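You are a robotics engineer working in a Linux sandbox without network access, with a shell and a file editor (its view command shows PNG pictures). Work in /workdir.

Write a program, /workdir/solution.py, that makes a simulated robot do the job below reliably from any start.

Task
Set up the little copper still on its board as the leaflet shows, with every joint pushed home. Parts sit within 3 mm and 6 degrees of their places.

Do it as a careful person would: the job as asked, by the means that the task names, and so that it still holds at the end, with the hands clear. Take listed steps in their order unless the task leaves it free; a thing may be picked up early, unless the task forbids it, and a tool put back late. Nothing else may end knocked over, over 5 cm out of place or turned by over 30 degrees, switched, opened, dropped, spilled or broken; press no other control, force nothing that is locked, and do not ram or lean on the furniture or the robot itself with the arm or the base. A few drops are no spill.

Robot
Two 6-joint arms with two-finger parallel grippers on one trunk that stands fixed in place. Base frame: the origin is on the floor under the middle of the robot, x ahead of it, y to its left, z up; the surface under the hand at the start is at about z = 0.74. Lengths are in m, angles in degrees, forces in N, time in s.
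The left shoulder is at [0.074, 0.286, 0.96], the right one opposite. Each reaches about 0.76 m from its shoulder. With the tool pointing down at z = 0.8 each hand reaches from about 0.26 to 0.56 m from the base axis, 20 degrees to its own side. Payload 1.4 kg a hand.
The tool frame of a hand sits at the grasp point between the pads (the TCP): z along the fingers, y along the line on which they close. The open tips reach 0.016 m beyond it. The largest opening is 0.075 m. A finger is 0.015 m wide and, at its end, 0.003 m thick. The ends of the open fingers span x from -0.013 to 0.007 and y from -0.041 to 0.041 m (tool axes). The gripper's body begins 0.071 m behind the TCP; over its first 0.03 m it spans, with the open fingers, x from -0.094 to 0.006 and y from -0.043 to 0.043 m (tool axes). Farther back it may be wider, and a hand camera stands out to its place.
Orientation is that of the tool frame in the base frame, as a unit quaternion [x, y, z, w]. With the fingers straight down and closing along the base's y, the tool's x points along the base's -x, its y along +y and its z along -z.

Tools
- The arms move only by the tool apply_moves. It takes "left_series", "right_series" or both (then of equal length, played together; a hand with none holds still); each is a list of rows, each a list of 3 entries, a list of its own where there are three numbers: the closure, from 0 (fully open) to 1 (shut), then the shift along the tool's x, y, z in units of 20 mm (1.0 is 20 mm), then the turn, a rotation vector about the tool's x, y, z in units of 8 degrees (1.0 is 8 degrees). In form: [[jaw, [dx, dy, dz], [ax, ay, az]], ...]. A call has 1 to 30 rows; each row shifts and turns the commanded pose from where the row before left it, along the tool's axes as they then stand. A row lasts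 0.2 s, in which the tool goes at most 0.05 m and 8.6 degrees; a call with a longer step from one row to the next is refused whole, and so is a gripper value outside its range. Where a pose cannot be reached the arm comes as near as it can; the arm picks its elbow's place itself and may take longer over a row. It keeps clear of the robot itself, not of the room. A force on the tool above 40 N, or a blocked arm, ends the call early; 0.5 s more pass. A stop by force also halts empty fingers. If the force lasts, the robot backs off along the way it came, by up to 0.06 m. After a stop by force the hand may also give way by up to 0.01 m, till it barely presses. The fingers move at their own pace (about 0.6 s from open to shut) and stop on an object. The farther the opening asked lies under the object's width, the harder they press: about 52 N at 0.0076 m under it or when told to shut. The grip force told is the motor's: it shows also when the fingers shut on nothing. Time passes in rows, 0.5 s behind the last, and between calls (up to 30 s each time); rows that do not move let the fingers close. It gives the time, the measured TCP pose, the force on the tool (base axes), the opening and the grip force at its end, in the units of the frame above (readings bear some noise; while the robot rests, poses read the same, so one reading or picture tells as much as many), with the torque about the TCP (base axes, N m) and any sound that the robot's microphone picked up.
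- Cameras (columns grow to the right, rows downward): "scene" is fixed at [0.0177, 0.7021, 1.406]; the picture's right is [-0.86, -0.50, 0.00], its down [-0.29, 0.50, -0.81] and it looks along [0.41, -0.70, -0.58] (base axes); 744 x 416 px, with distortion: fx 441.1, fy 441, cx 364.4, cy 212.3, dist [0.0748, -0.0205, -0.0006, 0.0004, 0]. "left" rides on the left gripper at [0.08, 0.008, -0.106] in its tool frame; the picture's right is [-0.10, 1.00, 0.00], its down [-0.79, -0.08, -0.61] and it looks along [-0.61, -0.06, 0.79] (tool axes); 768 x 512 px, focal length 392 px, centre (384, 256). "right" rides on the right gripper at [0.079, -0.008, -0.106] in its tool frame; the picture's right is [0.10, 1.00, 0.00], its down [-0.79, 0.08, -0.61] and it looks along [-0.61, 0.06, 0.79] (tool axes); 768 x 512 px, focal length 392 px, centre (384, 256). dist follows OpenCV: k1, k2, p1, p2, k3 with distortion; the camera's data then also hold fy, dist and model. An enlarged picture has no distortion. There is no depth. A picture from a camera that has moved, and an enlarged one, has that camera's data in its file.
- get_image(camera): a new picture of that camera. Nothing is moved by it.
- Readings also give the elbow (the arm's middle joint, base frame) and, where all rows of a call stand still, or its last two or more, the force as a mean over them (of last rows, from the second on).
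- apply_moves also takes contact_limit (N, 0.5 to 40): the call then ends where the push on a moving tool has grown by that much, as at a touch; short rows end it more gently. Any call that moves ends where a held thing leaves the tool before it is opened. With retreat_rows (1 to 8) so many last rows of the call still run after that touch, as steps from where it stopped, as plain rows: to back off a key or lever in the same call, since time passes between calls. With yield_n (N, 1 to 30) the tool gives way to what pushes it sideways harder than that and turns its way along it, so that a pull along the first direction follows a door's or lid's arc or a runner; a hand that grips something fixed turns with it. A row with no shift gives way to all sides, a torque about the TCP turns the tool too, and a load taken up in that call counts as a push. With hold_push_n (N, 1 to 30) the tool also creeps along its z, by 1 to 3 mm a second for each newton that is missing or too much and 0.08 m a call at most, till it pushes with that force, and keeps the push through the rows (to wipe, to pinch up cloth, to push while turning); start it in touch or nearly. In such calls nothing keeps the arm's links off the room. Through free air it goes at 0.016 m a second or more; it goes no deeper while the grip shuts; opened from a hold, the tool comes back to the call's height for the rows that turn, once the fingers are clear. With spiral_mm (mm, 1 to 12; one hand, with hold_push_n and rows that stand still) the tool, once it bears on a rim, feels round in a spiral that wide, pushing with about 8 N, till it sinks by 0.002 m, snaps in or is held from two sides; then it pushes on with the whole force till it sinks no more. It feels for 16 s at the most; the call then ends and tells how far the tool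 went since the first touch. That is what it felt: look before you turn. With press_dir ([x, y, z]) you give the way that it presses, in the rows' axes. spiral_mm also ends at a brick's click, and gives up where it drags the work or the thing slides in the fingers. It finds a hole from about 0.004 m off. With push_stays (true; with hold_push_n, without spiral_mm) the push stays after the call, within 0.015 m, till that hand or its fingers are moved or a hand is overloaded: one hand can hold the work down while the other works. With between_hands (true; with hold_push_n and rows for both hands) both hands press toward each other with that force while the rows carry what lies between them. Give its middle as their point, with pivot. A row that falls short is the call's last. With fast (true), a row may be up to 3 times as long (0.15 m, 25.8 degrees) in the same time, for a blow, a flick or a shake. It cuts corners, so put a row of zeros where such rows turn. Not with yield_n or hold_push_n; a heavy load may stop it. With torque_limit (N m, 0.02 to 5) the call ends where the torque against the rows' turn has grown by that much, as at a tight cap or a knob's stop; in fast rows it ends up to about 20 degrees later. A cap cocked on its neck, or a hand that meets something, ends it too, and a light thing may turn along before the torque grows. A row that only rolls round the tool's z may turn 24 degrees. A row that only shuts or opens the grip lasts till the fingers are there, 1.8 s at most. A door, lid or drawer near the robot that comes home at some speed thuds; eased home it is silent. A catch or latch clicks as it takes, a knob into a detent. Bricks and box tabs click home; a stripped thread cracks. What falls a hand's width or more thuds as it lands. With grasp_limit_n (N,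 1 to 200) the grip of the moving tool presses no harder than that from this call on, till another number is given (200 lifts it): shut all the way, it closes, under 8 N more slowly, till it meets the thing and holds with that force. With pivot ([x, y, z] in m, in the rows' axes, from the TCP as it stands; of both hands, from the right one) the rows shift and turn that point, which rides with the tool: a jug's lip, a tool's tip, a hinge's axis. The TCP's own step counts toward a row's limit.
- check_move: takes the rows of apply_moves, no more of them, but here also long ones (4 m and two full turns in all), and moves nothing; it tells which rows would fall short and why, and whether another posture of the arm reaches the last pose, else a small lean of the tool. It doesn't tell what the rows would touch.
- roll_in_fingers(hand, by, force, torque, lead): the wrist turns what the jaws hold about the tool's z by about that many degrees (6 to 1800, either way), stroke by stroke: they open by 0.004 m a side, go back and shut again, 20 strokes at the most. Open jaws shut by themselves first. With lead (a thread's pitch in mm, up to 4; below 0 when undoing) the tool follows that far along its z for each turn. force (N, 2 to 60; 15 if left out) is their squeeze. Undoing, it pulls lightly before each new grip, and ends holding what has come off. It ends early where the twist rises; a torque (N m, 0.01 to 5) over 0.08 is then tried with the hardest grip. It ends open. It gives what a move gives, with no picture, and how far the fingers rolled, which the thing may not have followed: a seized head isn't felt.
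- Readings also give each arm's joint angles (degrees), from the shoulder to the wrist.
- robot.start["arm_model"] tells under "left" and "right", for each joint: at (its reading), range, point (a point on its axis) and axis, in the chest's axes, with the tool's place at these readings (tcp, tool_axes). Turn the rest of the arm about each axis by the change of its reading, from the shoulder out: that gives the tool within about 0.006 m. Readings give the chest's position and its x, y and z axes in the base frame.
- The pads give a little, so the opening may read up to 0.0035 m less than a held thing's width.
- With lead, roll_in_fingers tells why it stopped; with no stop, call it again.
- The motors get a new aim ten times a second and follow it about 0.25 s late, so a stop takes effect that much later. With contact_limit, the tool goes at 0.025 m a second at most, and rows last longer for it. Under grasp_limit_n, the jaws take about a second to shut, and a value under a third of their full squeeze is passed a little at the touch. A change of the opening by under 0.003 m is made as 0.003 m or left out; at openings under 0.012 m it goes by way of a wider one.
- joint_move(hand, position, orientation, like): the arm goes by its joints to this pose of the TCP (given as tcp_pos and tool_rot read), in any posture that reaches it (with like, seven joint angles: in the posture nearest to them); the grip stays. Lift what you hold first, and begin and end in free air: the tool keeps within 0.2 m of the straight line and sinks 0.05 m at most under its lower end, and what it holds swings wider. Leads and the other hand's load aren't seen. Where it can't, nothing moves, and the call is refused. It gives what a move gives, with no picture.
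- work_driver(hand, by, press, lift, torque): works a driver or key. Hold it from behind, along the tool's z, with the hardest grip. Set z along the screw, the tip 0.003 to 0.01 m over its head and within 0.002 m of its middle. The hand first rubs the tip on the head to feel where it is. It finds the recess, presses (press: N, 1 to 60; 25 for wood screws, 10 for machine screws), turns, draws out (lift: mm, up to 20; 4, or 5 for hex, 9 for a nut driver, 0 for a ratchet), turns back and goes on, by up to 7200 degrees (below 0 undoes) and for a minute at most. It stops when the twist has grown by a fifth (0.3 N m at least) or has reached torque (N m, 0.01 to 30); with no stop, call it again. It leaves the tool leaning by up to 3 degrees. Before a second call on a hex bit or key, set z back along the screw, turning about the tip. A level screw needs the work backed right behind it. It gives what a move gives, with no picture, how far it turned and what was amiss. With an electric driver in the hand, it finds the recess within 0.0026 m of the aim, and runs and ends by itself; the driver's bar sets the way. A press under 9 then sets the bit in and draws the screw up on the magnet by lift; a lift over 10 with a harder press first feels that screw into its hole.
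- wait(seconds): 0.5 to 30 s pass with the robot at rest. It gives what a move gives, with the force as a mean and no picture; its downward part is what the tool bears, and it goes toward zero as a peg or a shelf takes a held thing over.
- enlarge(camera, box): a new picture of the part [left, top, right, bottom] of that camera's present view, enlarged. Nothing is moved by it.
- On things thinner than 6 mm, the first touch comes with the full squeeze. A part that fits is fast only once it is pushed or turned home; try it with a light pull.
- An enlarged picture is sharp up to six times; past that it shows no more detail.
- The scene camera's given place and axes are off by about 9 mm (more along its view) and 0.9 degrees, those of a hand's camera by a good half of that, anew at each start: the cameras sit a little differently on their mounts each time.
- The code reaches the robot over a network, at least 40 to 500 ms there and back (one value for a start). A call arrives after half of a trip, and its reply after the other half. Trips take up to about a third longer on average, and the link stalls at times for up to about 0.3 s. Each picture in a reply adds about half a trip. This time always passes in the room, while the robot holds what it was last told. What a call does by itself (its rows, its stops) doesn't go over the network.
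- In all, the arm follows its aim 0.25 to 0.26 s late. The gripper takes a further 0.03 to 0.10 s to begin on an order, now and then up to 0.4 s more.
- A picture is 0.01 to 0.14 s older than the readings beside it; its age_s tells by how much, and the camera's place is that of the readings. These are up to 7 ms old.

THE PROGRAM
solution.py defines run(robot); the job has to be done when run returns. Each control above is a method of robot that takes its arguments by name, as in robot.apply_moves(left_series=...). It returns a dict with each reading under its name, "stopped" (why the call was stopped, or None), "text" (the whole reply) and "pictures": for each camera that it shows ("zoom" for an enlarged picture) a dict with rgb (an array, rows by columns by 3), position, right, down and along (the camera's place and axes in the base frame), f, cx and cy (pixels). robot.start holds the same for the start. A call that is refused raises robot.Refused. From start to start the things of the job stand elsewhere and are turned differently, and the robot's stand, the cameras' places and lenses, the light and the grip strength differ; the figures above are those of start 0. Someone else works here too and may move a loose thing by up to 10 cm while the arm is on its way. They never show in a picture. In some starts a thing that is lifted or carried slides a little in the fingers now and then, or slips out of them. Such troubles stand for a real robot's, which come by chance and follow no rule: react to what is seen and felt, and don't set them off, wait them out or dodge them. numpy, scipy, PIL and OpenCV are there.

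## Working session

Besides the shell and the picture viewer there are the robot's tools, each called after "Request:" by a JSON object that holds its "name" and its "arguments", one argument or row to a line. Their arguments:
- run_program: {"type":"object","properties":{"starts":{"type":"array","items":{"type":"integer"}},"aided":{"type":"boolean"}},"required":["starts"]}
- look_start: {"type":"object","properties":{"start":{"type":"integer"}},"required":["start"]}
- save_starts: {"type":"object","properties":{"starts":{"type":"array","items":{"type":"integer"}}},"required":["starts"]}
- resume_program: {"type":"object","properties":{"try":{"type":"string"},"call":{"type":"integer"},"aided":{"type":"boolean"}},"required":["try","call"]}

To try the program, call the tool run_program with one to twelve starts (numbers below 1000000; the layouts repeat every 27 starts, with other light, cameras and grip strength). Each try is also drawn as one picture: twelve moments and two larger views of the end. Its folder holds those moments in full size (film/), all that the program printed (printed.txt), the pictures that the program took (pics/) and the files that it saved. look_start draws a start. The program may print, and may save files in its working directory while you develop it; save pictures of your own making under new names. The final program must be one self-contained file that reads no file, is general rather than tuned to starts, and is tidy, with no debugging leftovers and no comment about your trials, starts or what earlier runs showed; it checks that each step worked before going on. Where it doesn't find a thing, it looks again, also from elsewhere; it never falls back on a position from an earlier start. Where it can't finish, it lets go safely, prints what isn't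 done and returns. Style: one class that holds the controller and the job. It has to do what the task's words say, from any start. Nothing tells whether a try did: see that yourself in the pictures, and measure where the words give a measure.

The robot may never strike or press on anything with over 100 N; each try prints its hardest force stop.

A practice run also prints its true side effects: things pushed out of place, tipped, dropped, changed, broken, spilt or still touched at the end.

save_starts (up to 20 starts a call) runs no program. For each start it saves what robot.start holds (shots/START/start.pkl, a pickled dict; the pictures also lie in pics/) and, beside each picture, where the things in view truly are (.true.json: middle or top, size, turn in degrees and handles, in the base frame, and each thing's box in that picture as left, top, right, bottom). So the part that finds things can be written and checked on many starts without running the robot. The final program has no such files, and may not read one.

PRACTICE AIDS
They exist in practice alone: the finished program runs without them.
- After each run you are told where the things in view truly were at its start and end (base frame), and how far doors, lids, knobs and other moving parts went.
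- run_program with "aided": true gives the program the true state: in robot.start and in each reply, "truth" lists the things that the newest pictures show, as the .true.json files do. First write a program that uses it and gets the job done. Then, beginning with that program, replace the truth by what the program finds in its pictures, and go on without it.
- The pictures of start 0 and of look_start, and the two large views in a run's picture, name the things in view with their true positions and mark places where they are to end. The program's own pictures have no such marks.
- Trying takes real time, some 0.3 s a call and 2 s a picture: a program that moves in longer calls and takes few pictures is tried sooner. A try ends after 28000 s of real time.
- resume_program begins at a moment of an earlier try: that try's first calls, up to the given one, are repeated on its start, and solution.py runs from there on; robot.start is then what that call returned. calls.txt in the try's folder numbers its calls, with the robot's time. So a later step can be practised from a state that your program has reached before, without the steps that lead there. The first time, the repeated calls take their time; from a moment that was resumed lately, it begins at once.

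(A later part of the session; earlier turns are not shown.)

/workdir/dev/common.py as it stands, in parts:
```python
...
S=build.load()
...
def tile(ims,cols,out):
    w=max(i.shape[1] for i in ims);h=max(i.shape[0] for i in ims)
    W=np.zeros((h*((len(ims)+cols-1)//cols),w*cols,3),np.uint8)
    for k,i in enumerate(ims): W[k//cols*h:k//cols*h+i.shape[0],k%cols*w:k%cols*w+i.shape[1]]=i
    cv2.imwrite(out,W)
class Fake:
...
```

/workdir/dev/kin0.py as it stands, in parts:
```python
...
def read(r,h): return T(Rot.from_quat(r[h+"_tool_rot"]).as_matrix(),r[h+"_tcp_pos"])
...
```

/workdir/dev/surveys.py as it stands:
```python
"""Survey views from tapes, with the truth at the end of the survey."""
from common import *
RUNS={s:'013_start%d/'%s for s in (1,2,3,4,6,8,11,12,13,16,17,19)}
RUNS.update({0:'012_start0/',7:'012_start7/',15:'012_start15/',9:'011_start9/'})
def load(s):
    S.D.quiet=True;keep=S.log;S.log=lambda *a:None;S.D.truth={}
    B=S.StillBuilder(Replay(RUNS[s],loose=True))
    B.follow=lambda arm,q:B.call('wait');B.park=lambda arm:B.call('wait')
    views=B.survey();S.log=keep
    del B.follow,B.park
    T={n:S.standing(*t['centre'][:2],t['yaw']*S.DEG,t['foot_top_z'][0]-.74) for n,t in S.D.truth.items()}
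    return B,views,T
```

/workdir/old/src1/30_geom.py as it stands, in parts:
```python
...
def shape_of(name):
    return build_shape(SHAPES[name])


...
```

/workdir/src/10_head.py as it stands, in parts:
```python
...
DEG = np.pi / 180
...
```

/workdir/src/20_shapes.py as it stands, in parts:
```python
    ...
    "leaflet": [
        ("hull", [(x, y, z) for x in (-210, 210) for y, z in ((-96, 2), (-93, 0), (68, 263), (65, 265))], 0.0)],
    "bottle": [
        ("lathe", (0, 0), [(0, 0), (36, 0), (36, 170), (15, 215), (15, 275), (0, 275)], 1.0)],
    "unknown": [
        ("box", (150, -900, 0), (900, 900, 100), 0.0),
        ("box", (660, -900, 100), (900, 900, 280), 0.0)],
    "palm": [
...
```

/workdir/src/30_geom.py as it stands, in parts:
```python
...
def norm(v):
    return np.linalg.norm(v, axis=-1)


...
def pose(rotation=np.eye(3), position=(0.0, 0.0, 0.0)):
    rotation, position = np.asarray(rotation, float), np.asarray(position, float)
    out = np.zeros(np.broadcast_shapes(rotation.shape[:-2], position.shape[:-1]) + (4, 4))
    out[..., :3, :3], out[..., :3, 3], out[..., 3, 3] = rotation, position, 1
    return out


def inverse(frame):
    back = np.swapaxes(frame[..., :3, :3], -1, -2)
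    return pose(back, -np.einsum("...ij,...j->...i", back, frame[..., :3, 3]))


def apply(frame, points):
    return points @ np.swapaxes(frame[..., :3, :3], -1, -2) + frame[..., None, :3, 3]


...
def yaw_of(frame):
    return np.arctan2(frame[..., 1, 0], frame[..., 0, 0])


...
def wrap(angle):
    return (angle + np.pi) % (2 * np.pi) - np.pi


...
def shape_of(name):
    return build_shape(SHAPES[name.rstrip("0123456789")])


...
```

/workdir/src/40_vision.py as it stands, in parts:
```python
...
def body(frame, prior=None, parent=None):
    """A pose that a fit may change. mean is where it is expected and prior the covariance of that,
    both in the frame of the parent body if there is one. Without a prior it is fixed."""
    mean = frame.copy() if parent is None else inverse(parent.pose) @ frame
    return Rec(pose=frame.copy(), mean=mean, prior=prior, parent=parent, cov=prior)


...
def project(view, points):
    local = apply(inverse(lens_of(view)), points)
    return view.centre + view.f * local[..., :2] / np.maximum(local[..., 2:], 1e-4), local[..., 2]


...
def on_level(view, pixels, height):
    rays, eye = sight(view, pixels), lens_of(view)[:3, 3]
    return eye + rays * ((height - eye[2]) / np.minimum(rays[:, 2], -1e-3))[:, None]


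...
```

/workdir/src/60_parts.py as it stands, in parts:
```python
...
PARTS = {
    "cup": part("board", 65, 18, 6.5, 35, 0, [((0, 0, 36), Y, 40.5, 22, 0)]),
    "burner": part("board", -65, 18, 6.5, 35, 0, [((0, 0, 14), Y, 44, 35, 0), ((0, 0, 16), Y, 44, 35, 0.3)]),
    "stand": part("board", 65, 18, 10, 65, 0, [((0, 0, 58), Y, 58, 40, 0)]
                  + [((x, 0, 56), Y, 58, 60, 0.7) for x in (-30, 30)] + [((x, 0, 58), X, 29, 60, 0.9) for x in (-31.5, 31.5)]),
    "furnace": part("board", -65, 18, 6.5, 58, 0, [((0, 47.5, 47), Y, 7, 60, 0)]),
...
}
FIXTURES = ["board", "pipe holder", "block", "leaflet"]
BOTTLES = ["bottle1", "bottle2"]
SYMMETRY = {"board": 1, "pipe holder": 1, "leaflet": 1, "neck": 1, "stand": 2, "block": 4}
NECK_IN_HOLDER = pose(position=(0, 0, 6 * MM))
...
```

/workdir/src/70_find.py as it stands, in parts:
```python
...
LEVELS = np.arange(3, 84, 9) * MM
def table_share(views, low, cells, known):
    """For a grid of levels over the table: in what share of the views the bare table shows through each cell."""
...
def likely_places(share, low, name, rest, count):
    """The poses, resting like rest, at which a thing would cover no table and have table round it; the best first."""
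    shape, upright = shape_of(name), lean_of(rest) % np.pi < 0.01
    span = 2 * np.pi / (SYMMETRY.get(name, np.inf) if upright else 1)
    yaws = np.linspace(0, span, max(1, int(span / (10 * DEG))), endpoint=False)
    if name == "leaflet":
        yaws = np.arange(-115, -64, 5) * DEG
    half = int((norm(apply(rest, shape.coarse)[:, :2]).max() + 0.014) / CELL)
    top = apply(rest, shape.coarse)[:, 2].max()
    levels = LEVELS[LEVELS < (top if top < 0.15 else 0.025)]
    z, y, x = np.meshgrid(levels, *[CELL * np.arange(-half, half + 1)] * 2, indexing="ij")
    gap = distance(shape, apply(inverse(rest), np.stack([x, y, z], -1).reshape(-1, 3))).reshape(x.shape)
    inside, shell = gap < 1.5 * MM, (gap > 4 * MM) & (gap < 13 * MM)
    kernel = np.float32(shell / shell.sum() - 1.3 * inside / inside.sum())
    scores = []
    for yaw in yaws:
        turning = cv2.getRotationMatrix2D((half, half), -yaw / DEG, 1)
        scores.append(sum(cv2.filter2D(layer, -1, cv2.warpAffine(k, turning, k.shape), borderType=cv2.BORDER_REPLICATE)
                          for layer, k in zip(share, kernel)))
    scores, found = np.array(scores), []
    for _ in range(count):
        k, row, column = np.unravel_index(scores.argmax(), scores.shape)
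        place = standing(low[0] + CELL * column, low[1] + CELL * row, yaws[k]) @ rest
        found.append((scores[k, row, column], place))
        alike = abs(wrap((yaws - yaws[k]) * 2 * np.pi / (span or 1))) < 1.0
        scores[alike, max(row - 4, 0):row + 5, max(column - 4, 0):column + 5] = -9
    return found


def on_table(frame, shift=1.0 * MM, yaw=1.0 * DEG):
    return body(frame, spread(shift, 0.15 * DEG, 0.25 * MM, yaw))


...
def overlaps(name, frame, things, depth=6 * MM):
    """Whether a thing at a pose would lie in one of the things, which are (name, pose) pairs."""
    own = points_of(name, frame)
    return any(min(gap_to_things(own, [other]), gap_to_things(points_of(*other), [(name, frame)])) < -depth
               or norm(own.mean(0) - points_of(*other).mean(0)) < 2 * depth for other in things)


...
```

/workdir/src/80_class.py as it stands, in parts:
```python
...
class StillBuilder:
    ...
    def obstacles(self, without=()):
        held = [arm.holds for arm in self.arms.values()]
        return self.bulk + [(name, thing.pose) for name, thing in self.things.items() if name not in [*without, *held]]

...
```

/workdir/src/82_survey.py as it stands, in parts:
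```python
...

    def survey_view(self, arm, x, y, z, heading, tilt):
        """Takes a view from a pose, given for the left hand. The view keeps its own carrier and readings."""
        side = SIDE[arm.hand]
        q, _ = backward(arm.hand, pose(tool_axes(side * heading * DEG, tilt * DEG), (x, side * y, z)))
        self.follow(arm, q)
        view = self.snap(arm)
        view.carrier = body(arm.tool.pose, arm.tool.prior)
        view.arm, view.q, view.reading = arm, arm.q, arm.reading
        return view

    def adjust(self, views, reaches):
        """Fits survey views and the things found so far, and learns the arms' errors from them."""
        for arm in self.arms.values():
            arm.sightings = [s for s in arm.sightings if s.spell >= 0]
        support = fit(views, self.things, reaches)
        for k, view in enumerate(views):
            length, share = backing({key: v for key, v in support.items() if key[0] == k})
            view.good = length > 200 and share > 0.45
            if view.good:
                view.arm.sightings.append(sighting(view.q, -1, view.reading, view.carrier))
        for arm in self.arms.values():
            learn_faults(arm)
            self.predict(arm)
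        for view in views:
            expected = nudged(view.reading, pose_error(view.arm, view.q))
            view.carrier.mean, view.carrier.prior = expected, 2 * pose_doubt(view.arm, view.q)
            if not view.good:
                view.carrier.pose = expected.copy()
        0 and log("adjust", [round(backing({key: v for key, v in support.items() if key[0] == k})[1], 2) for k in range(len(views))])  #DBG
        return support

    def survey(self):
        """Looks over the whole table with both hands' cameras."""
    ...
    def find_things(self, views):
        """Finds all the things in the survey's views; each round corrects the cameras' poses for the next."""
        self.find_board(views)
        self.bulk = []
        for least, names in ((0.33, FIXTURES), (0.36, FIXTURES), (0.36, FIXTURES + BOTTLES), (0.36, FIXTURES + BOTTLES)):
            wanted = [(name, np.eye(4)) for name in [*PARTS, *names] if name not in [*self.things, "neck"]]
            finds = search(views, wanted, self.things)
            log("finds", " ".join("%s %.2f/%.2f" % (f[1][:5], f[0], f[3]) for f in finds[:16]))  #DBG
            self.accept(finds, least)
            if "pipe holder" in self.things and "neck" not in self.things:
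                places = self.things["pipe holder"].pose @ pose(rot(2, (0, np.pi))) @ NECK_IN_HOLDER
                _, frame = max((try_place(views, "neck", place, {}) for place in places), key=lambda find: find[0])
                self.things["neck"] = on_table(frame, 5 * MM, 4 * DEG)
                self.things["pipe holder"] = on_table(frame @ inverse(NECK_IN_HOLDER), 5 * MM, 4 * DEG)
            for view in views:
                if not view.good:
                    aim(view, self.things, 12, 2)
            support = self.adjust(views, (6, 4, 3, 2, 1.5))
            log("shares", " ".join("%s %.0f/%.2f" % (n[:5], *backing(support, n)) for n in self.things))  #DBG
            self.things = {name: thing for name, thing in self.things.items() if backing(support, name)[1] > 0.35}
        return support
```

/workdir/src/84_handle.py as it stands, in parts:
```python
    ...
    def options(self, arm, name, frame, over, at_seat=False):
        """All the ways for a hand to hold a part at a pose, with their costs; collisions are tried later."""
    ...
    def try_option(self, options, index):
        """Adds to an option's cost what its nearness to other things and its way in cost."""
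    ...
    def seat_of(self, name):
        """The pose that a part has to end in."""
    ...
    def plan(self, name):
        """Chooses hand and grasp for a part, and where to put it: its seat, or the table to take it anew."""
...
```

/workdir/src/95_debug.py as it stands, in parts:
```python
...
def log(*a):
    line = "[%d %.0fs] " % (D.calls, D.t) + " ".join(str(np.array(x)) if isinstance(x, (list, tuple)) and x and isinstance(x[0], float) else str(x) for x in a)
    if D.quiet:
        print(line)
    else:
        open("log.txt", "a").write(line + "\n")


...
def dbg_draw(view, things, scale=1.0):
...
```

```bash
cd /workdir; python3 - <<'E'
s=open('src/20_shapes.py').read()
s=s.replace("for y, z in ((-96, 2), (-93, 0), (68, 263), (65, 265))]","for y, z in ((-96, 0), (90, 0), (90, 265), (65, 265))]")
open('src/20_shapes.py','w').write(s)
s=open('src/60_parts.py').read()
s=s.replace('BOTTLES = ["bottle1", "bottle2"]\n','').replace('FIXTURES = ["board", "pipe holder", "block", "leaflet"]','FIXTURES = ["board", "pipe holder", "block"]')
open('src/60_parts.py','w').write(s)
s=open('src/30_geom.py').read()
s=s.replace('SHAPES[name.rstrip("0123456789")]','SHAPES[name]')
open('src/30_geom.py','w').write(s)
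s=open('src/82_survey.py').read()
s=s.replace('''        for least, names in ((0.33, FIXTURES), (0.36, FIXTURES), (0.36, FIXTURES + BOTTLES), (0.36, FIXTURES + BOTTLES)):
            wanted = [(name, np.eye(4)) for name in [*PARTS, *names] if name not in [*self.things, "neck"]]
''','''        for least in (0.33, 0.36, 0.36):
            wanted = [(name, np.eye(4)) for name in [*PARTS, *FIXTURES] if name not in [*self.things, "neck"]]
''')
s=s.replace('''        return support

    def survey(''','''        return support

    def  survey(''').replace('def  survey','def survey')
s=s.rstrip()
assert s.endswith('return support')
s=s[:-len('return support')]+'''self.find_bulk(views)

    def find_bulk(self, views):
        """Marks the leaflet and the bottles behind the parts, from where they hide the table."""
        low = np.array([0.5, -0.8])
        share = table_share(views, low, (125, 400), self.obstacles())
        for name, count in (("leaflet", 1), ("bottle", 10)):
            for score, frame in likely_places(share, low, name, np.eye(4), count):
                if score > 0.12 and 0.66 < frame[0, 3] < 0.88 and not overlaps(name, frame, self.obstacles(), 0.02):
                    self.bulk.append((name, frame))
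                    log("bulk", name, "%.2f" % score, frame[:2, 3], round(yaw_of(frame) / DEG))  #DBG
'''
open('src/82_survey.py','w').write(s)
E
cat > dev/t.py <<'E'
from surveys import *
for s in map(int,sys.argv[1:]):
    B,views,T=load(s);t=time.time();print('== start',s)
    B.find_things(views);print('%.1f s'%(time.time()-t))
    A=T['board']@S.inverse(B.things['board'].pose)
    print('  ERR',' '.join('%s %.1f'%(n[:5],S.norm((A@b.pose)[:2,3]-T[n][:2,3])*1000)+('/%.0f'%(S.wrap(S.yaw_of(A@b.pose)-S.yaw_of(T[n]))/S.DEG) if n in S.SYMMETRY else '') for n,b in B.things.items() if n in T),'MISSING',[n for n in [*S.PARTS,*S.FIXTURES] if n not in B.things])
    np.set_printoptions(precision=3)
    print('  true bulk',[((S.inverse(A)@M)[:2,3],round(S.yaw_of(S.inverse(A)@M)/S.DEG)) for n,M in T.items() if 'bottle' in n or n=='leaflet'])
    pickle.dump((B.bulk,B.things,B.arms),open('/tmp/found%d.pkl'%s,'wb')) if 0 else 0
E
cd dev; (python3 t.py 1 4 3 6 0 7 | grep -v "shares\|finds" | cut -c1-330 > /tmp/o1 &  python3 t.py 8 11 12 16 17 19| grep -v "shares\|finds" | cut -c1-330 > /tmp/o2; wait); cat /tmp/o1 /tmp/o2 | sed 's/^\[[0-9]* [0-9]*s\]//; s/array//g; s/ERR.*MISSING/MISSING/'
```

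```text
== start 1
 bulk leaflet 0.41 [0.74 0.  ] -95
 bulk bottle 0.38 [ 0.76 -0.67] 0
17.4 s
  MISSING []
  true bulk [(([0.768, 0.003]), -94), (([ 0.789, -0.58 ]), -91), (([ 0.773, -0.67 ]), -76)]
== start 4
 bulk leaflet 0.38 [ 0.764 -0.088] -95
 bulk bottle 0.36 [ 0.792 -0.676] 0
 bulk bottle 0.25 [ 0.836 -0.6  ] 0
18.3 s
  MISSING []
  true bulk [(([ 0.796, -0.101]), -94), (([ 0.818, -0.588]), -92), (([ 0.8  , -0.678]), -77)]
== start 3
 bulk leaflet 0.39 [0.76  0.012] -85
 bulk bottle 0.37 [ 0.816 -0.672] 0
18.9 s
  MISSING []
  true bulk [(([0.79 , 0.015]), -83), (([ 0.833, -0.582]), -91), (([ 0.816, -0.671]), -76)]
== start 6
 bulk leaflet 0.36 [0.764 0.188] -95
 bulk bottle 0.39 [ 0.832 -0.46 ] 0
 bulk bottle 0.23 [ 0.864 -0.376] 0
19.6 s
  MISSING []
  true bulk [(([0.794, 0.189]), -96), (([ 0.844, -0.37 ]), -90), (([ 0.829, -0.46 ]), -75)]
== start 0
 bulk leaflet 0.43 [ 0.712 -0.024] -90
 bulk bottle 0.40 [ 0.772 -0.66 ] 0
18.8 s
  MISSING []
  true bulk [(([ 0.74 , -0.022]), -88), (([ 0.792, -0.569]), -90), (([ 0.777, -0.659]), -75)]
== start 7
 bulk leaflet 0.39 [ 0.684 -0.148] -90
 bulk bottle 0.37 [ 0.74  -0.648] 0
 bulk bottle 0.22 [ 0.784 -0.576] 0
19.4 s
  MISSING []
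  true bulk [(([ 0.712, -0.146]), -89), (([ 0.76 , -0.559]), -88), (([ 0.748, -0.65 ]), -73)]
== start 8
 bulk leaflet 0.42 [ 0.69 -0.05] -90
 bulk bottle 0.40 [ 0.73 -0.61] 0
 bulk bottle 0.22 [ 0.77 -0.54] 0
19.9 s
  MISSING []
  true bulk [(([ 0.715, -0.052]), -88), (([ 0.744, -0.525]), -90), (([ 0.729, -0.615]), -75)]
== start 11
 bulk leaflet 0.39 [ 0.7   -0.176] -95
 bulk bottle 0.36 [ 0.776 -0.712] 0
 bulk bottle 0.22 [ 0.812 -0.632] 0
19.5 s
  MISSING []
  true bulk [(([ 0.723, -0.184]), -95), (([ 0.789, -0.623]), -90)]
== start 12
 bulk leaflet 0.36 [0.756 0.076] -95
 bulk bottle 0.40 [ 0.824 -0.572] 0
 bulk bottle 0.19 [ 0.876 -0.5  ] 0
20.0 s
  MISSING []
  true bulk [(([0.787, 0.076]), -93), (([ 0.839, -0.48 ]), -91), (([ 0.822, -0.569]), -76)]
== start 16
 bulk leaflet 0.35 [0.82  0.008] -95
 bulk bottle 0.36 [ 0.872 -0.612] 0
19.9 s
  MISSING []
  true bulk [(([0.856, 0.003]), -97)]
== start 17
 bulk leaflet 0.40 [ 0.664 -0.24 ] -90
 bulk bottle 0.30 [ 0.712 -0.764] 0
 bulk bottle 0.17 [ 0.764 -0.696] 0
18.1 s
  MISSING []
  true bulk [(([ 0.687, -0.242]), -89), (([ 0.731, -0.677]), -91)]
== start 19
 bulk leaflet 0.44 [0.684 0.   ] -90
 bulk bottle 0.37 [ 0.784 -0.664] 0
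 bulk bottle 0.22 [ 0.828 -0.588] 0
19.0 s
  MISSING []
  true bulk [(([0.713, 0.001]), -89), (([ 0.804, -0.574]), -90), (([ 0.789, -0.664]), -75)]
```

```bash
cd /workdir/dev; cat > t2.py <<'E'
from surveys import *
S.log=lambda *a:None
ims=[]
for s in (1,):
    B,views,T=load(s);B.find_things(views)
    A=T['board']@S.inverse(B.things['board'].pose)
    low = np.array([0.5, -0.8])
    share = S.table_share(views, low, (125, 400), [(n,b.pose) for n,b in B.things.items()])
    for k in (0,2):
        im=cv2.cvtColor(cv2.resize(np.uint8(share[k]*255),None,fx=2,fy=2),cv2.COLOR_GRAY2BGR)
        for col,L in (((0,0,255),B.bulk),((0,255,0),[(n.split()[-1],S.inverse(A)@M) for n,M in T.items() if 'bottle' in n or n=='leaflet'])):
            for n,f in L:
                p=S.apply(f,S.shape_of(n).skin);p=p[p[:,2]<.745]
                for x,y in (p[:,:2]-low)/S.CELL*2: cv2.circle(im,(int(x),int(y)),1,col,-1)
        ims.append(im[::-1])
    ims.append(S.dbg_draw(views[6],{n:S.body(f) for n,f in B.bulk[:1]}))
tile(ims[:2],2,'/tmp/a.png');a=cv2.imread('/tmp/a.png');b=np.zeros((800,768,3),np.uint8);b[:512]=ims[2];cv2.imwrite('/tmp/a.png',np.hstack([a,b]))
E
python3 t2.py
```

```text
(no output)
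```

View /tmp/a.png

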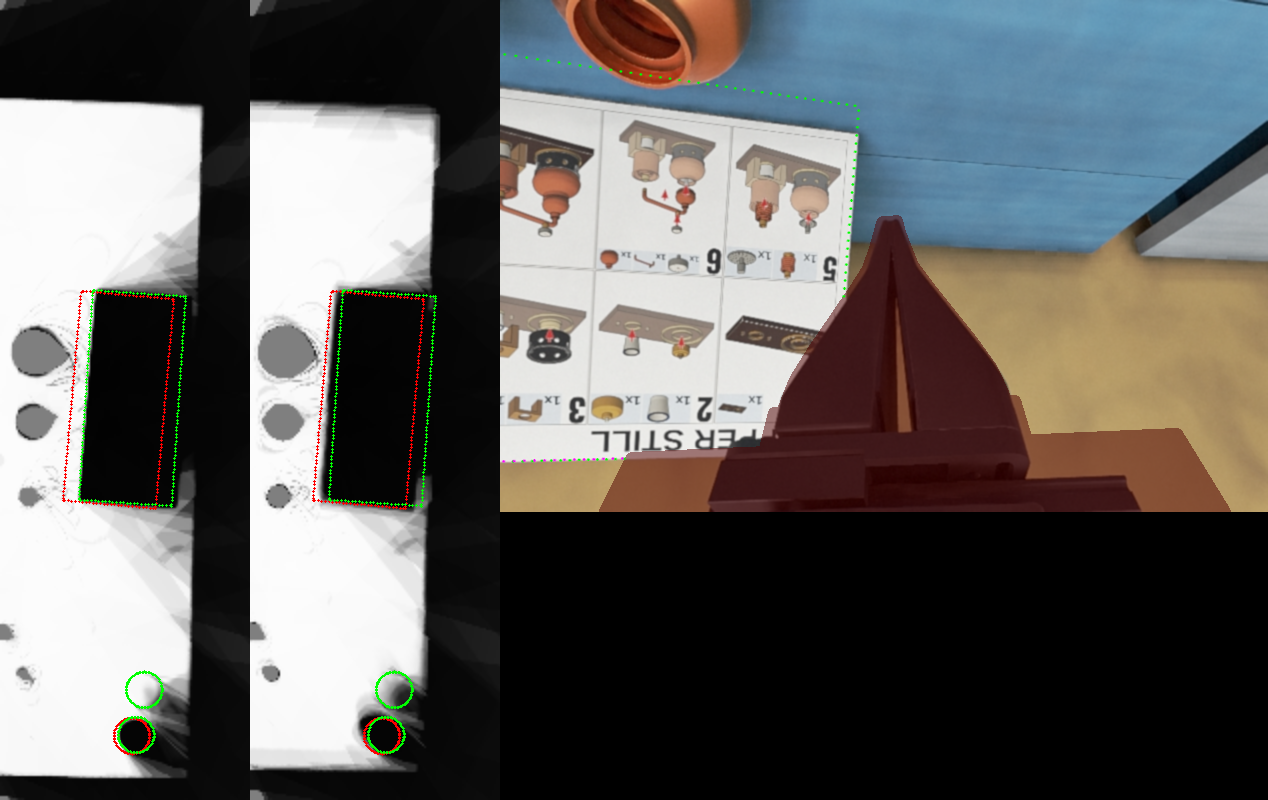

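```bash
cd /workdir; python3 - <<'E'
s=open('src/70_find.py').read()
s=s.replace('''    top = apply(rest, shape.coarse)[:, 2].max()
    levels = LEVELS[LEVELS < (top if top < 0.15 else 0.025)]
''','''    levels = LEVELS[LEVELS < apply(rest, shape.coarse)[:, 2].max()][:len(share)]
''')
open('src/70_find.py','w').write(s)
s=open('src/82_survey.py').read()
s=s.replace('''        for name, count in (("leaflet", 1), ("bottle", 10)):
            for score, frame in likely_places(share, low, name, np.eye(4), count):
                if score > 0.12 and''','''        for name, levels, count in (("leaflet", 1, 1), ("bottle", 3, 3), ("bottle", 9, 20)):
            for score, frame in likely_places(share[:levels], low, name, np.eye(4), count):
                if score > 0.04 and''')
open('src/82_survey.py','w').write(s)
E
cd dev; (python3 t.py 1  3 0  | grep -v "shares\|finds" | cut -c1-330 > /tmp/o1 &  python3 t.py 8 12 16 | grep -v "shares\|finds" | cut -c1-330 > /tmp/o2; wait); cat /tmp/o1 /tmp/o2 | sed 's/^\[[0-9]* [0-9]*s\]//; s/array//g; s/ERR.*MISSING/MISSING/'
```

```text
== start 1
 bulk leaflet 0.56 [0.77 0.  ] -95
 bulk bottle 0.38 [ 0.76 -0.67] 0
17.2 s
  MISSING []
  true bulk [(([0.768, 0.003]), -94), (([ 0.789, -0.58 ]), -91), (([ 0.773, -0.67 ]), -76)]
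== start 3
 bulk leaflet 0.51 [0.784 0.02 ] -80
 bulk bottle 0.37 [ 0.816 -0.672] 0
17.5 s
  MISSING []
  true bulk [(([0.79 , 0.015]), -83), (([ 0.833, -0.582]), -91), (([ 0.816, -0.671]), -76)]
== start 0
 bulk leaflet 0.56 [ 0.736 -0.024] -90
 bulk bottle 0.40 [ 0.772 -0.66 ] 0
16.3 s
  MISSING []
  true bulk [(([ 0.74 , -0.022]), -88), (([ 0.792, -0.569]), -90), (([ 0.777, -0.659]), -75)]
== start 8
 bulk leaflet 0.56 [ 0.71 -0.05] -90
 bulk bottle 0.40 [ 0.73 -0.61] 0
 bulk bottle 0.13 [ 0.76 -0.53] 0
16.7 s
  MISSING []
  true bulk [(([ 0.715, -0.052]), -88), (([ 0.744, -0.525]), -90), (([ 0.729, -0.615]), -75)]
== start 12
 bulk leaflet 0.52 [0.784 0.076] -95
 bulk bottle 0.40 [ 0.824 -0.572] 0
 bulk bottle 0.09 [ 0.86  -0.492] 0
18.4 s
  MISSING []
  true bulk [(([0.787, 0.076]), -93), (([ 0.839, -0.48 ]), -91), (([ 0.822, -0.569]), -76)]
== start 16
 bulk leaflet 0.49 [0.852 0.004] -95
 bulk bottle 0.36 [ 0.872 -0.612] 0
19.1 s
  MISSING []
  true bulk [(([0.856, 0.003]), -97)]
```

```bash
cd /workdir; python3 - <<'E'
s=open('src/82_survey.py').read()
i=s.index('        for name, levels, count in (')
s=s[:i]+'''        for name, sought, levels in (("leaflet", "leaflet", 1), ("bottles", "bottle", 3)):
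            for score, frame in likely_places(share[:levels], low, sought, np.eye(4), 5):
                if score > 0.2 and frame[0, 3] > 0.62 and not overlaps(sought, frame, self.obstacles(), 0.02):
                    self.bulk.append((name, frame))
                    log("bulk", name, "%.2f" % score, frame[:2, 3], round(yaw_of(frame) / DEG))  #DBG
                    break
'''
open('src/82_survey.py','w').write(s)
s=open('src/70_find.py').read()
s=s.replace("np.arange(-115, -64, 5)","np.arange(-110, -69, 2)")
open('src/70_find.py','w').write(s)
s=open('src/20_shapes.py').read()
s=s.replace('''    "bottle": [
        ("lathe", (0, 0), [(0, 0), (36, 0), (36, 170), (15, 215), (15, 275), (0, 275)], 1.0)],
''','''    "bottle": [
        ("lathe", (0, 0), [(0, 0), (36, 0), (36, 170), (0, 170)], 1.0)],
    "bottles": [
        ("lathe", centre, [(0, 0), (48, 0), (48, 200), (28, 280), (0, 280)], 1.0) for centre in ((0, 0), (18, 90))],
''')
open('src/20_shapes.py','w').write(s)
E
cat > dev/t_why.py <<'E'
from surveys import *
def scene(s):
    B,views,T=load(s);del views
    B.arms=S.StillBuilder(Fake(s)).arms
    B.things={n:S.on_table(M) for n,M in T.items() if n in S.PARTS or n in S.FIXTURES}
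    B.bulk=[('leaflet',T['leaflet'])]
    return B
def upto(B,name):
    for n in S.PARTS:
        if n==name: return
        B.things[n]=S.on_table(B.seat_of(n))
if __name__=='__main__':
  for s,name in ((2,'neck'),(11,'neck'),(12,'neck'),(16,'neck'),(19,'neck'),(6,'thermometer'),(17,'thermometer'),(16,'stand')):
    B=scene(s);upto(B,name);print('==',s,name,B.things[name].pose[:2,3],round(S.yaw_of(B.things[name].pose)/S.DEG),'seat',B.seat_of(name)[:3,3],round(S.yaw_of(B.seat_of(name))/S.DEG))
    for hand,arm in B.arms.items():
        for what,o in (('start',B.options(arm,name,B.things[name].pose,S.LIFT)),('seat',B.options(arm,name,B.seat_of(name),S.PARTS[name].over,True))):
            n0=np.isfinite(o.costs).any(0).sum()
            for g in np.flatnonzero(np.isfinite(o.costs.min(0))):
                while not o.tried[index := (o.costs[:, g].argmin(), g)]: B.try_option(o,index)
            ok=np.flatnonzero(np.isfinite(o.costs).any(0))
            print('  ',hand,what,n0,len(ok),'%.1f'%o.costs.min(),'z in part:',[tuple(int(v) for v in (o.grasps[g].frame[:3,2]*10).round()) for g in ok[::max(1,len(ok)//6)]],'x',[tuple(int(v) for v in (o.grasps[g].frame[:3,0]*10).round()) for g in ok[::max(1,len(ok)//3)]])
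    try: B.plan(name)
    except S.Trouble as e: print(e)
E
cd dev; python3 t_why.py 2>&1 | cut -c1-260
```

```text
== 2 neck [ 0.5  -0.41] 146 seat [ 0.43 -0.04  0.9 ] 26
   left start 0 0 inf z in part: [] x []
   left seat 262 222 0.5 z in part: [(8, -5, -3), (1, -10, -3), (-3, -8, -4), (-4, -7, -6), (-1, -5, -9), (8, 0, -6)] x [(-5, -8, -1), (9, -2, -3), (10, 0, -2)]
   right start 167 150 0.0 z in part: [(-5, -8, -1), (-7, -6, -5), (-6, -4, -7), (-3, -3, -9), (-2, 0, -10), (-8, 3, -4)] x [(8, -5, -3), (8, -3, -6), (10, 0, -2)]
   right seat 165 133 0.0 z in part: [(8, -5, -3), (7, -3, -7), (9, 0, -3), (7, 2, -7), (7, 4, -5), (4, 8, -5), (9, -5, -1)] x [(-5, -8, -1), (-3, 0, -9), (-7, 6, -5), (-5, -9, 1)]
no grasp takes the neck to its place
== 11 neck [ 0.49 -0.41] -169 seat [ 0.36 -0.04  0.9 ] 83
   left start 0 0 inf z in part: [] x []
   left seat 215 186 0.2 z in part: [(-2, -10, -2), (-10, -3, 0), (-10, -3, -1), (-10, -2, -2), (-9, -1, -3), (-8, 0, -6)] x [(-10, 2, 2), (3, -7, -7), (4, -2, -9)]
   right start 168 153 0.0 z in part: [(-8, -5, -4), (-9, -2, -5), (-6, 0, -8), (-3, 3, -9), (-3, 5, -8), (-1, 7, -7), (-5, 8, -1)] x [(6, -5, -6), (9, 0, -5), (10, 0, -2)]
   right seat 183 143 0.1 z in part: [(8, -5, -3), (3, -9, -3), (-3, -8, -4), (7, -3, -7), (7, -2, -7), (8, 0, -6), (7, 3, -7)] x [(-5, -8, -1), (-9, 2, 3), (-9, -2, -5), (-7, 6, -5)]
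no grasp takes the neck to its place
== 12 neck [ 0.47 -0.28] -172 seat [ 0.52 -0.05  0.9 ] 1
   left start 86 37 1.3 z in part: [(-8, 3, -4), (-4, 7, -6), (-8, 5, -4), (-6, 6, -5), (-1, 9, -5), (-5, 8, -4), (-6, 7, -3)] x [(5, 4, -8), (6, 5, -6), (-10, 0, 2), (8, 5, -4)]
   left seat 141 110 0.3 z in part: [(8, -5, -3), (1, -10, -3), (2, -8, -5), (7, -3, -7), (10, 0, -2), (3, -9, 0), (2, -10, 0)] x [(-5, -8, -1), (-10, -3, 0), (-2, 0, -10), (-10, -2, 1)]
   right start 188 155 0.0 z in part: [(-5, -8, -4), (-8, -3, -4), (-8, -2, -6), (-5, 0, -9), (-5, 2, -8), (-3, 5, -8), (-1, 7, -7)] x [(9, -3, -3), (8, -1, -6), (9, 0, -3), (7, 6, -4)]
   right seat 137 125 0.1 z in part: [(8, -5, -4), (9, 0, -5), (4, 2, -9), (6, 5, -6), (4, 8, -5), (3, 9, -3), (3, 9, 0)] x [(-6, -7, -3), (-9, 1, -3), (-10, 3, 0), (9, -3, -1)]
no grasp takes the neck to its place
== 16 neck [ 0.64 -0.29] 146 seat [ 0.47 -0.03  0.9 ] -8
   left start 0 0 inf z in part: [] x []
   left seat 141 122 0.2 z in part: [(8, -5, -3), (3, -9, -3), (7, -4, -5), (4, -4, -8), (9, 0, -3), (2, -10, 0), (3, -9, 0)] x [(-5, -8, -1), (-7, -6, -5), (-3, 0, -9), (-9, -3, 1)]
   right start 117 105 0.2 z in part: [(-7, -7, -1), (-6, -7, -3), (-7, -6, -5), (-7, -4, -6), (-9, -2, -5), (-8, 0, -6), (-8, 3, -4)] x [(7, -6, -3), (7, -4, -5), (7, -2, -7)]
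   right seat 176 144 0.2 z in part: [(9, 0, -3), (9, 1, -5), (2, 5, -9), (8, 5, -4), (8, 5, -3), (9, 5, -1)] x [(-3, -3, -9), (-10, 2, -2), (-5, 8, -1)]
no grasp takes the neck to its place
== 19 neck [ 0.34 -0.41] 179 seat [ 0.4  -0.07  0.9 ] 43
   left start 28 1 3.0 z in part: [(-6, 7, -3)] x [(8, 5, -4)]
   left seat 275 246 0.5 z in part: [(6, -7, -3), (3, -9, -3), (-1, -9, -5), (-6, -6, -5), (-7, -4, -6), (-3, -3, -9)] x [(-8, -6, -1), (10, 0, -2), (-7, 3, 7)]
   right start 206 179 0.0 z in part: [(-1, -9, -5), (-1, -7, -7), (-6, -2, -7), (-3, 0, -9), (-2, 3, -10), (-7, 6, -5), (0, 9, -5)] x [(-10, 0, 2), (8, -1, -6), (10, 0, 0), (10, -3, 0)]
   right seat 167 141 0.0 z in part: [(8, -5, -3), (2, -8, -5), (4, -4, -8), (9, 0, -3), (7, 2, -7), (6, 5, -6), (8, -6, -1)] x [(-5, -8, -1), (-9, -3, -3), (-9, 2, -5)]
no grasp takes the neck to its place
== 6 thermometer [ 0.74 -0.07] -163 seat [0.44 0.17 0.96] -172
   left start 0 0 inf z in part: [] x []
   left seat 48 42 0.0 z in part: [(10, 0, 0), (9, 0, -3), (8, 0, -6), (3, 0, -9), (-3, 0, -9), (-6, 0, -8)] x [(0, 0, -10), (-6, 0, -8), (-9, 0, 3)]
   right start 0 0 inf z in part: [] x []
   right seat 21 18 0.0 z in part: [(10, 0, 2), (10, 0, 0), (10, 0, -2), (9, 0, -3), (9, 0, -5), (8, 0, -6)] x [(2, 0, -10), (-2, 0, -10), (-5, 0, -9)]
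no grasp takes the thermometer to its place
== 17 thermometer [ 0.17 -0.5 ] 169 seat [ 0.46 -0.05  0.96] 79
   left start 0 0 inf z in part: [] x []
   left seat 36 33 0.0 z in part: [(10, 0, 2), (10, 0, 0), (9, 0, -3), (8, 0, -6), (6, 0, -8), (-6, 0, -8), (-9, 0, -5)] x [(2, 0, -10), (-3, 0, -9), (-9, 0, -5)]
   right start 3 0 inf z in part: [] x []
   right seat 42 37 0.0 z in part: [(10, 0, 0), (9, 0, -3), (8, 0, -6), (5, 0, -9), (-3, 0, -9), (-6, 0, -8), (-9, 0, -5)] x [(0, 0, -10), (-6, 0, -8), (-9, 0, 3), (-5, 0, 9)]
no grasp takes the thermometer to its place
== 16 stand [0.68 0.01] -79 seat [ 0.54 -0.04  0.76] -8
   left start 0 0 inf z in part: [] x []
   left seat 94 52 0.1 z in part: [(9, 0, -5), (-8, 0, -6), (9, 0, -5), (5, 0, -9), (8, 0, -6), (-9, 0, -5), (-5, 0, -9)] x [(-5, 0, -9), (-6, 0, -8), (-6, 0, -8), (0, -8, -6)]
   right start 0 0 inf z in part: [] x []
   right seat 114 76 0.1 z in part: [(9, 0, -5), (-9, 0, -5), (9, 0, -5), (3, 0, -9), (8, 0, -6), (-8, 0, -6), (0, -6, -8)] x [(-5, 0, -9), (-5, 0, -9), (-6, 0, -8), (0, -8, -6)]
no grasp takes the stand to its place
```

```bash
cd /workdir/dev; cat > t2.py <<'E'
from surveys import *
S.log=lambda *a:None
B,views,T=load(17);B.find_things(views)
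ims=[]
for k in (11,12,21,20,1,10):
    v=views[k];im=np.uint8(255*(np.clip(v.image[...,::-1],0,255)/255)**0.55).copy()
    for z,col in ((0.91,(0,255,0)),(0.86,(0,200,255))):
        for y in np.arange(-0.6,0.61,0.05):
            for x in (0.155,0.1,0.05):
                p,d=S.project(v,np.array([[x,y,z]]))
                if d[0]>0.02 and abs(p).max()<2000:
                    cv2.circle(im,tuple(int(a) for a in p[0]),2,col,-1)
                    if x==0.155: cv2.putText(im,'%.2f'%y,tuple(int(a) for a in p[0]),0,0.4,col)
    ims.append(im)
tile(ims,2,'/tmp/a.png')
E
python3 t2.py
```

```text
(no output)
```

View /tmp/a.png

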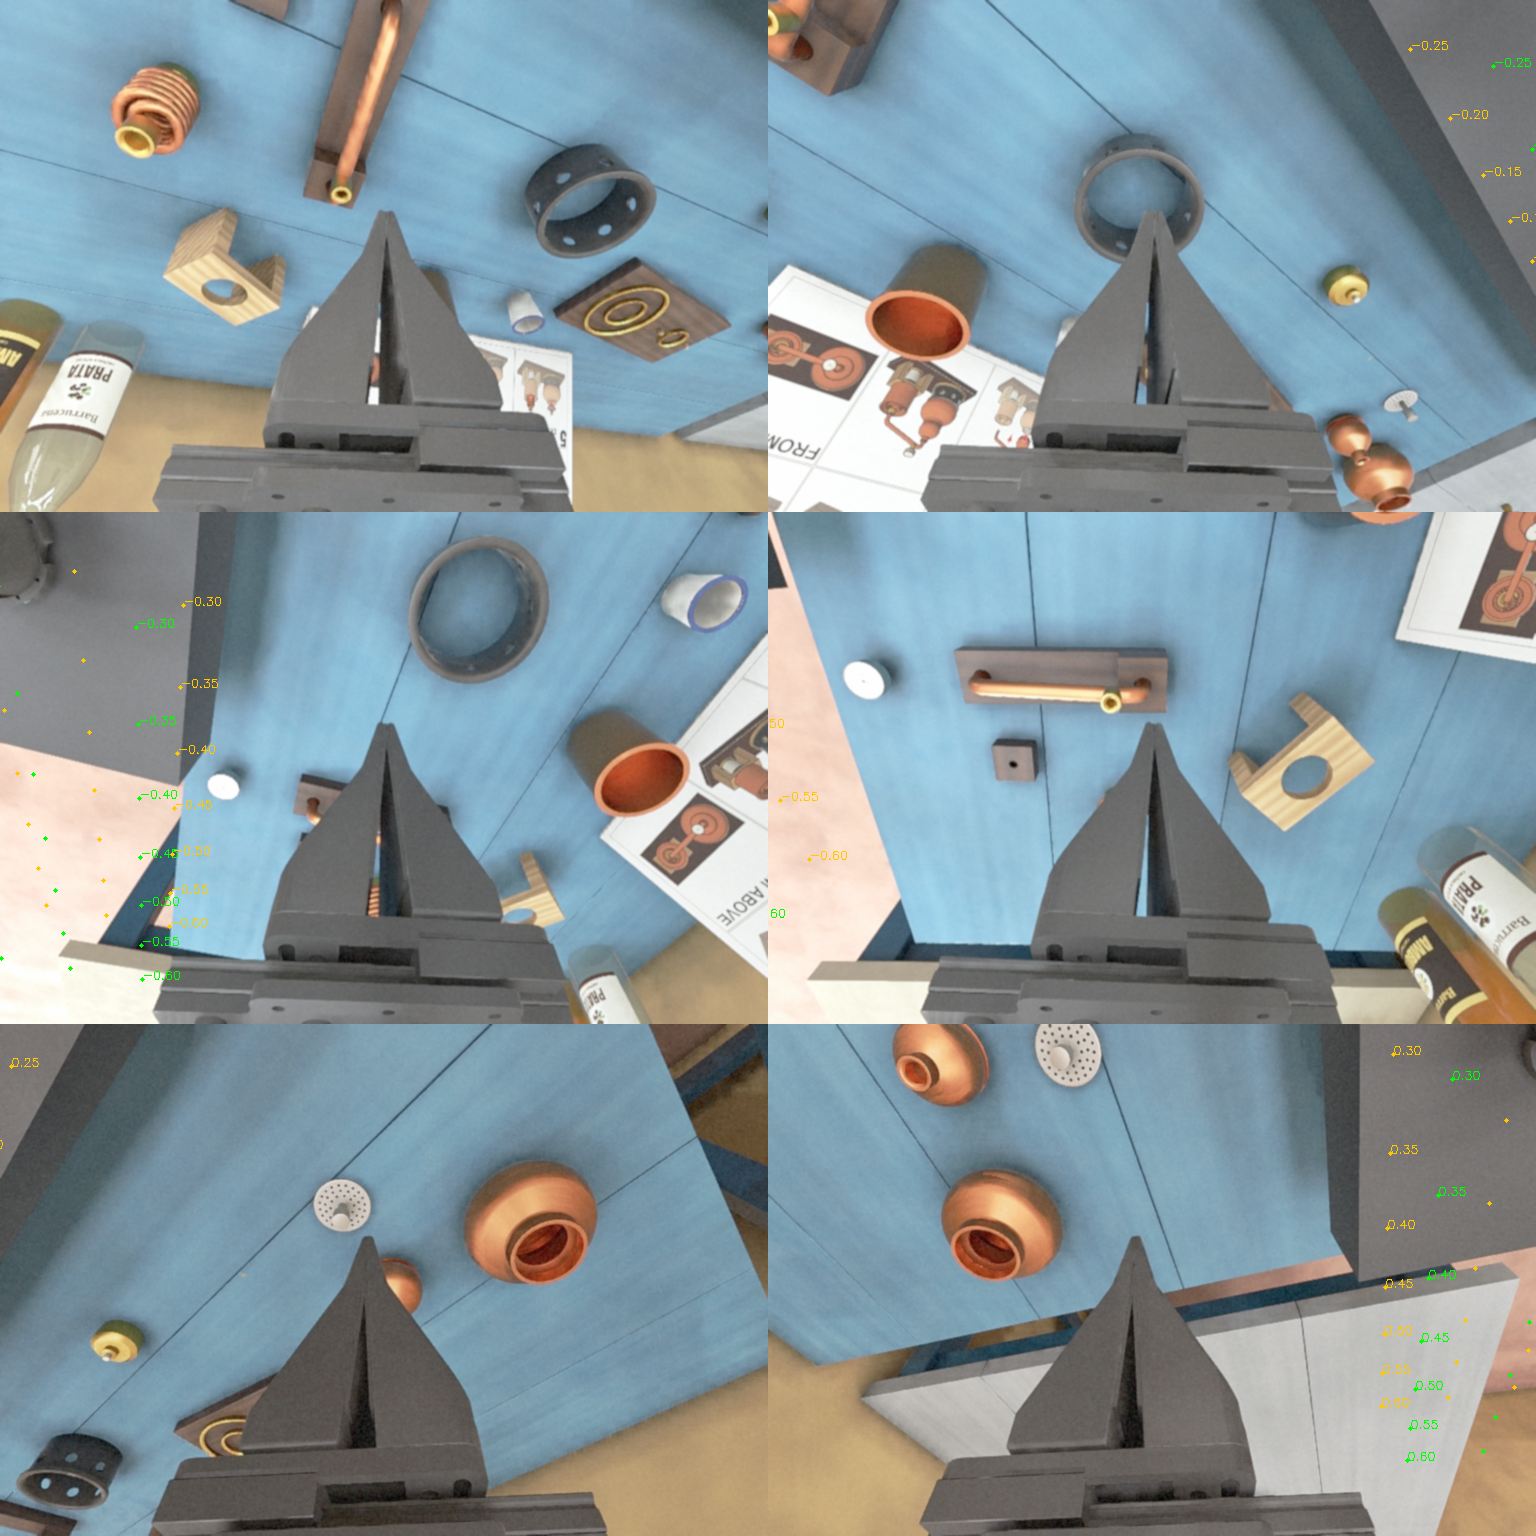

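```bash
cd /workdir/dev; cat > t2.py <<'E'
from surveys import *
S.log=lambda *a:None
np.set_printoptions(precision=3)
B,views,T=load(17);B.find_things(views)
for k,px in ((21,(178,273)),(21,(207,238)),(21,(200,0)),(21,(238,0)),(10,(592,258)),(10,(563,208)),(20,(14,73)),(12,(600,0)),(12,(548,0)),(12,(768,310)),(1,(0,150)),(1,(0,262)),(1,(85,0)),(1,(142,0))):
    print(k,px,[S.on_level(views[k],np.array([px],float),z)[0][:2] for z in (0.84,0.86,0.88,0.90,0.92)])
E
python3 t2.py | sed 's/array//g'
```

```text
21 (178, 273) [([ 0.149, -0.444]), ([ 0.157, -0.427]), ([ 0.164, -0.409]), ([ 0.172, -0.392]), ([ 0.179, -0.375])]
21 (207, 238) [([ 0.168, -0.405]), ([ 0.174, -0.391]), ([ 0.18 , -0.376]), ([ 0.186, -0.362]), ([ 0.192, -0.348])]
21 (200, 0) [([ 0.153, -0.255]), ([ 0.161, -0.253]), ([ 0.168, -0.251]), ([ 0.175, -0.248]), ([ 0.182, -0.246])]
21 (238, 0) [([ 0.172, -0.249]), ([ 0.178, -0.247]), ([ 0.184, -0.245]), ([ 0.19 , -0.244]), ([ 0.195, -0.242])]
10 (592, 258) [([0.165, 0.459]), ([0.172, 0.44 ]), ([0.178, 0.421]), ([0.185, 0.402]), ([0.192, 0.382])]
10 (563, 208) [([0.183, 0.407]), ([0.188, 0.392]), ([0.193, 0.378]), ([0.198, 0.363]), ([0.204, 0.348])]
20 (14, 73) [([ 0.19 , -0.424]), ([ 0.206, -0.422]), ([ 0.222, -0.421]), ([ 0.238, -0.419]), ([ 0.255, -0.417])]
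12 (600, 0) [([ 0.152, -0.276]), ([ 0.16 , -0.285]), ([ 0.167, -0.294]), ([ 0.175, -0.303]), ([ 0.182, -0.311])]
12 (548, 0) [([ 0.17 , -0.296]), ([ 0.176, -0.303]), ([ 0.182, -0.31 ]), ([ 0.188, -0.317]), ([ 0.194, -0.324])]
12 (768, 310) [([0.163, 0.045]), ([0.169, 0.007]), ([ 0.176, -0.03 ]), ([ 0.183, -0.068]), ([ 0.189, -0.105])]
1 (0, 150) [([0.16 , 0.176]), ([0.168, 0.195]), ([0.175, 0.213]), ([0.183, 0.232]), ([0.191, 0.25 ])]
1 (0, 262) [([0.185, 0.094]), ([0.19, 0.12]), ([0.196, 0.146]), ([0.201, 0.172]), ([0.207, 0.198])]
1 (85, 0) [([0.163, 0.279]), ([0.17 , 0.288]), ([0.178, 0.297]), ([0.185, 0.305]), ([0.193, 0.314])]
1 (142, 0) [([0.18 , 0.297]), ([0.186, 0.304]), ([0.192, 0.311]), ([0.198, 0.319]), ([0.204, 0.326])]
```

```bash
cd /workdir/dev; cat > t2.py <<'E'
from surveys import *
S.log=lambda *a:None
ims=[]
for s in (2,8,19):
  B,views,T=load(s);B.find_things(views)
  A=T['board']@S.inverse(B.things['board'].pose)
  for k in (21,10):
    v=views[k];im=np.uint8(255*(np.clip(v.image[...,::-1],0,255)/255)**0.55).copy()
    for z,col in ((0.90,(0,255,0)),(0.855,(0,200,255))):
        P=[(0.18,y,z) for y in np.arange(-0.4,0.401,0.01)]+[(x,y,z) for x in np.arange(0,0.18,0.01) for y in (-.4,.4)]
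        p,d=S.project(v,S.apply(S.inverse(A),np.array(P)))
        for a in p[(d>0.02)&(abs(p).max(1)<2000)]: cv2.circle(im,tuple(int(b) for b in a),2,col,-1)
    ims.append(im[:400,:400] if k==21 else im[:400,368:])
  del B,views
tile(ims,3,'/tmp/a.png')
E
python3 t2.py
```

```text
(no output)
```

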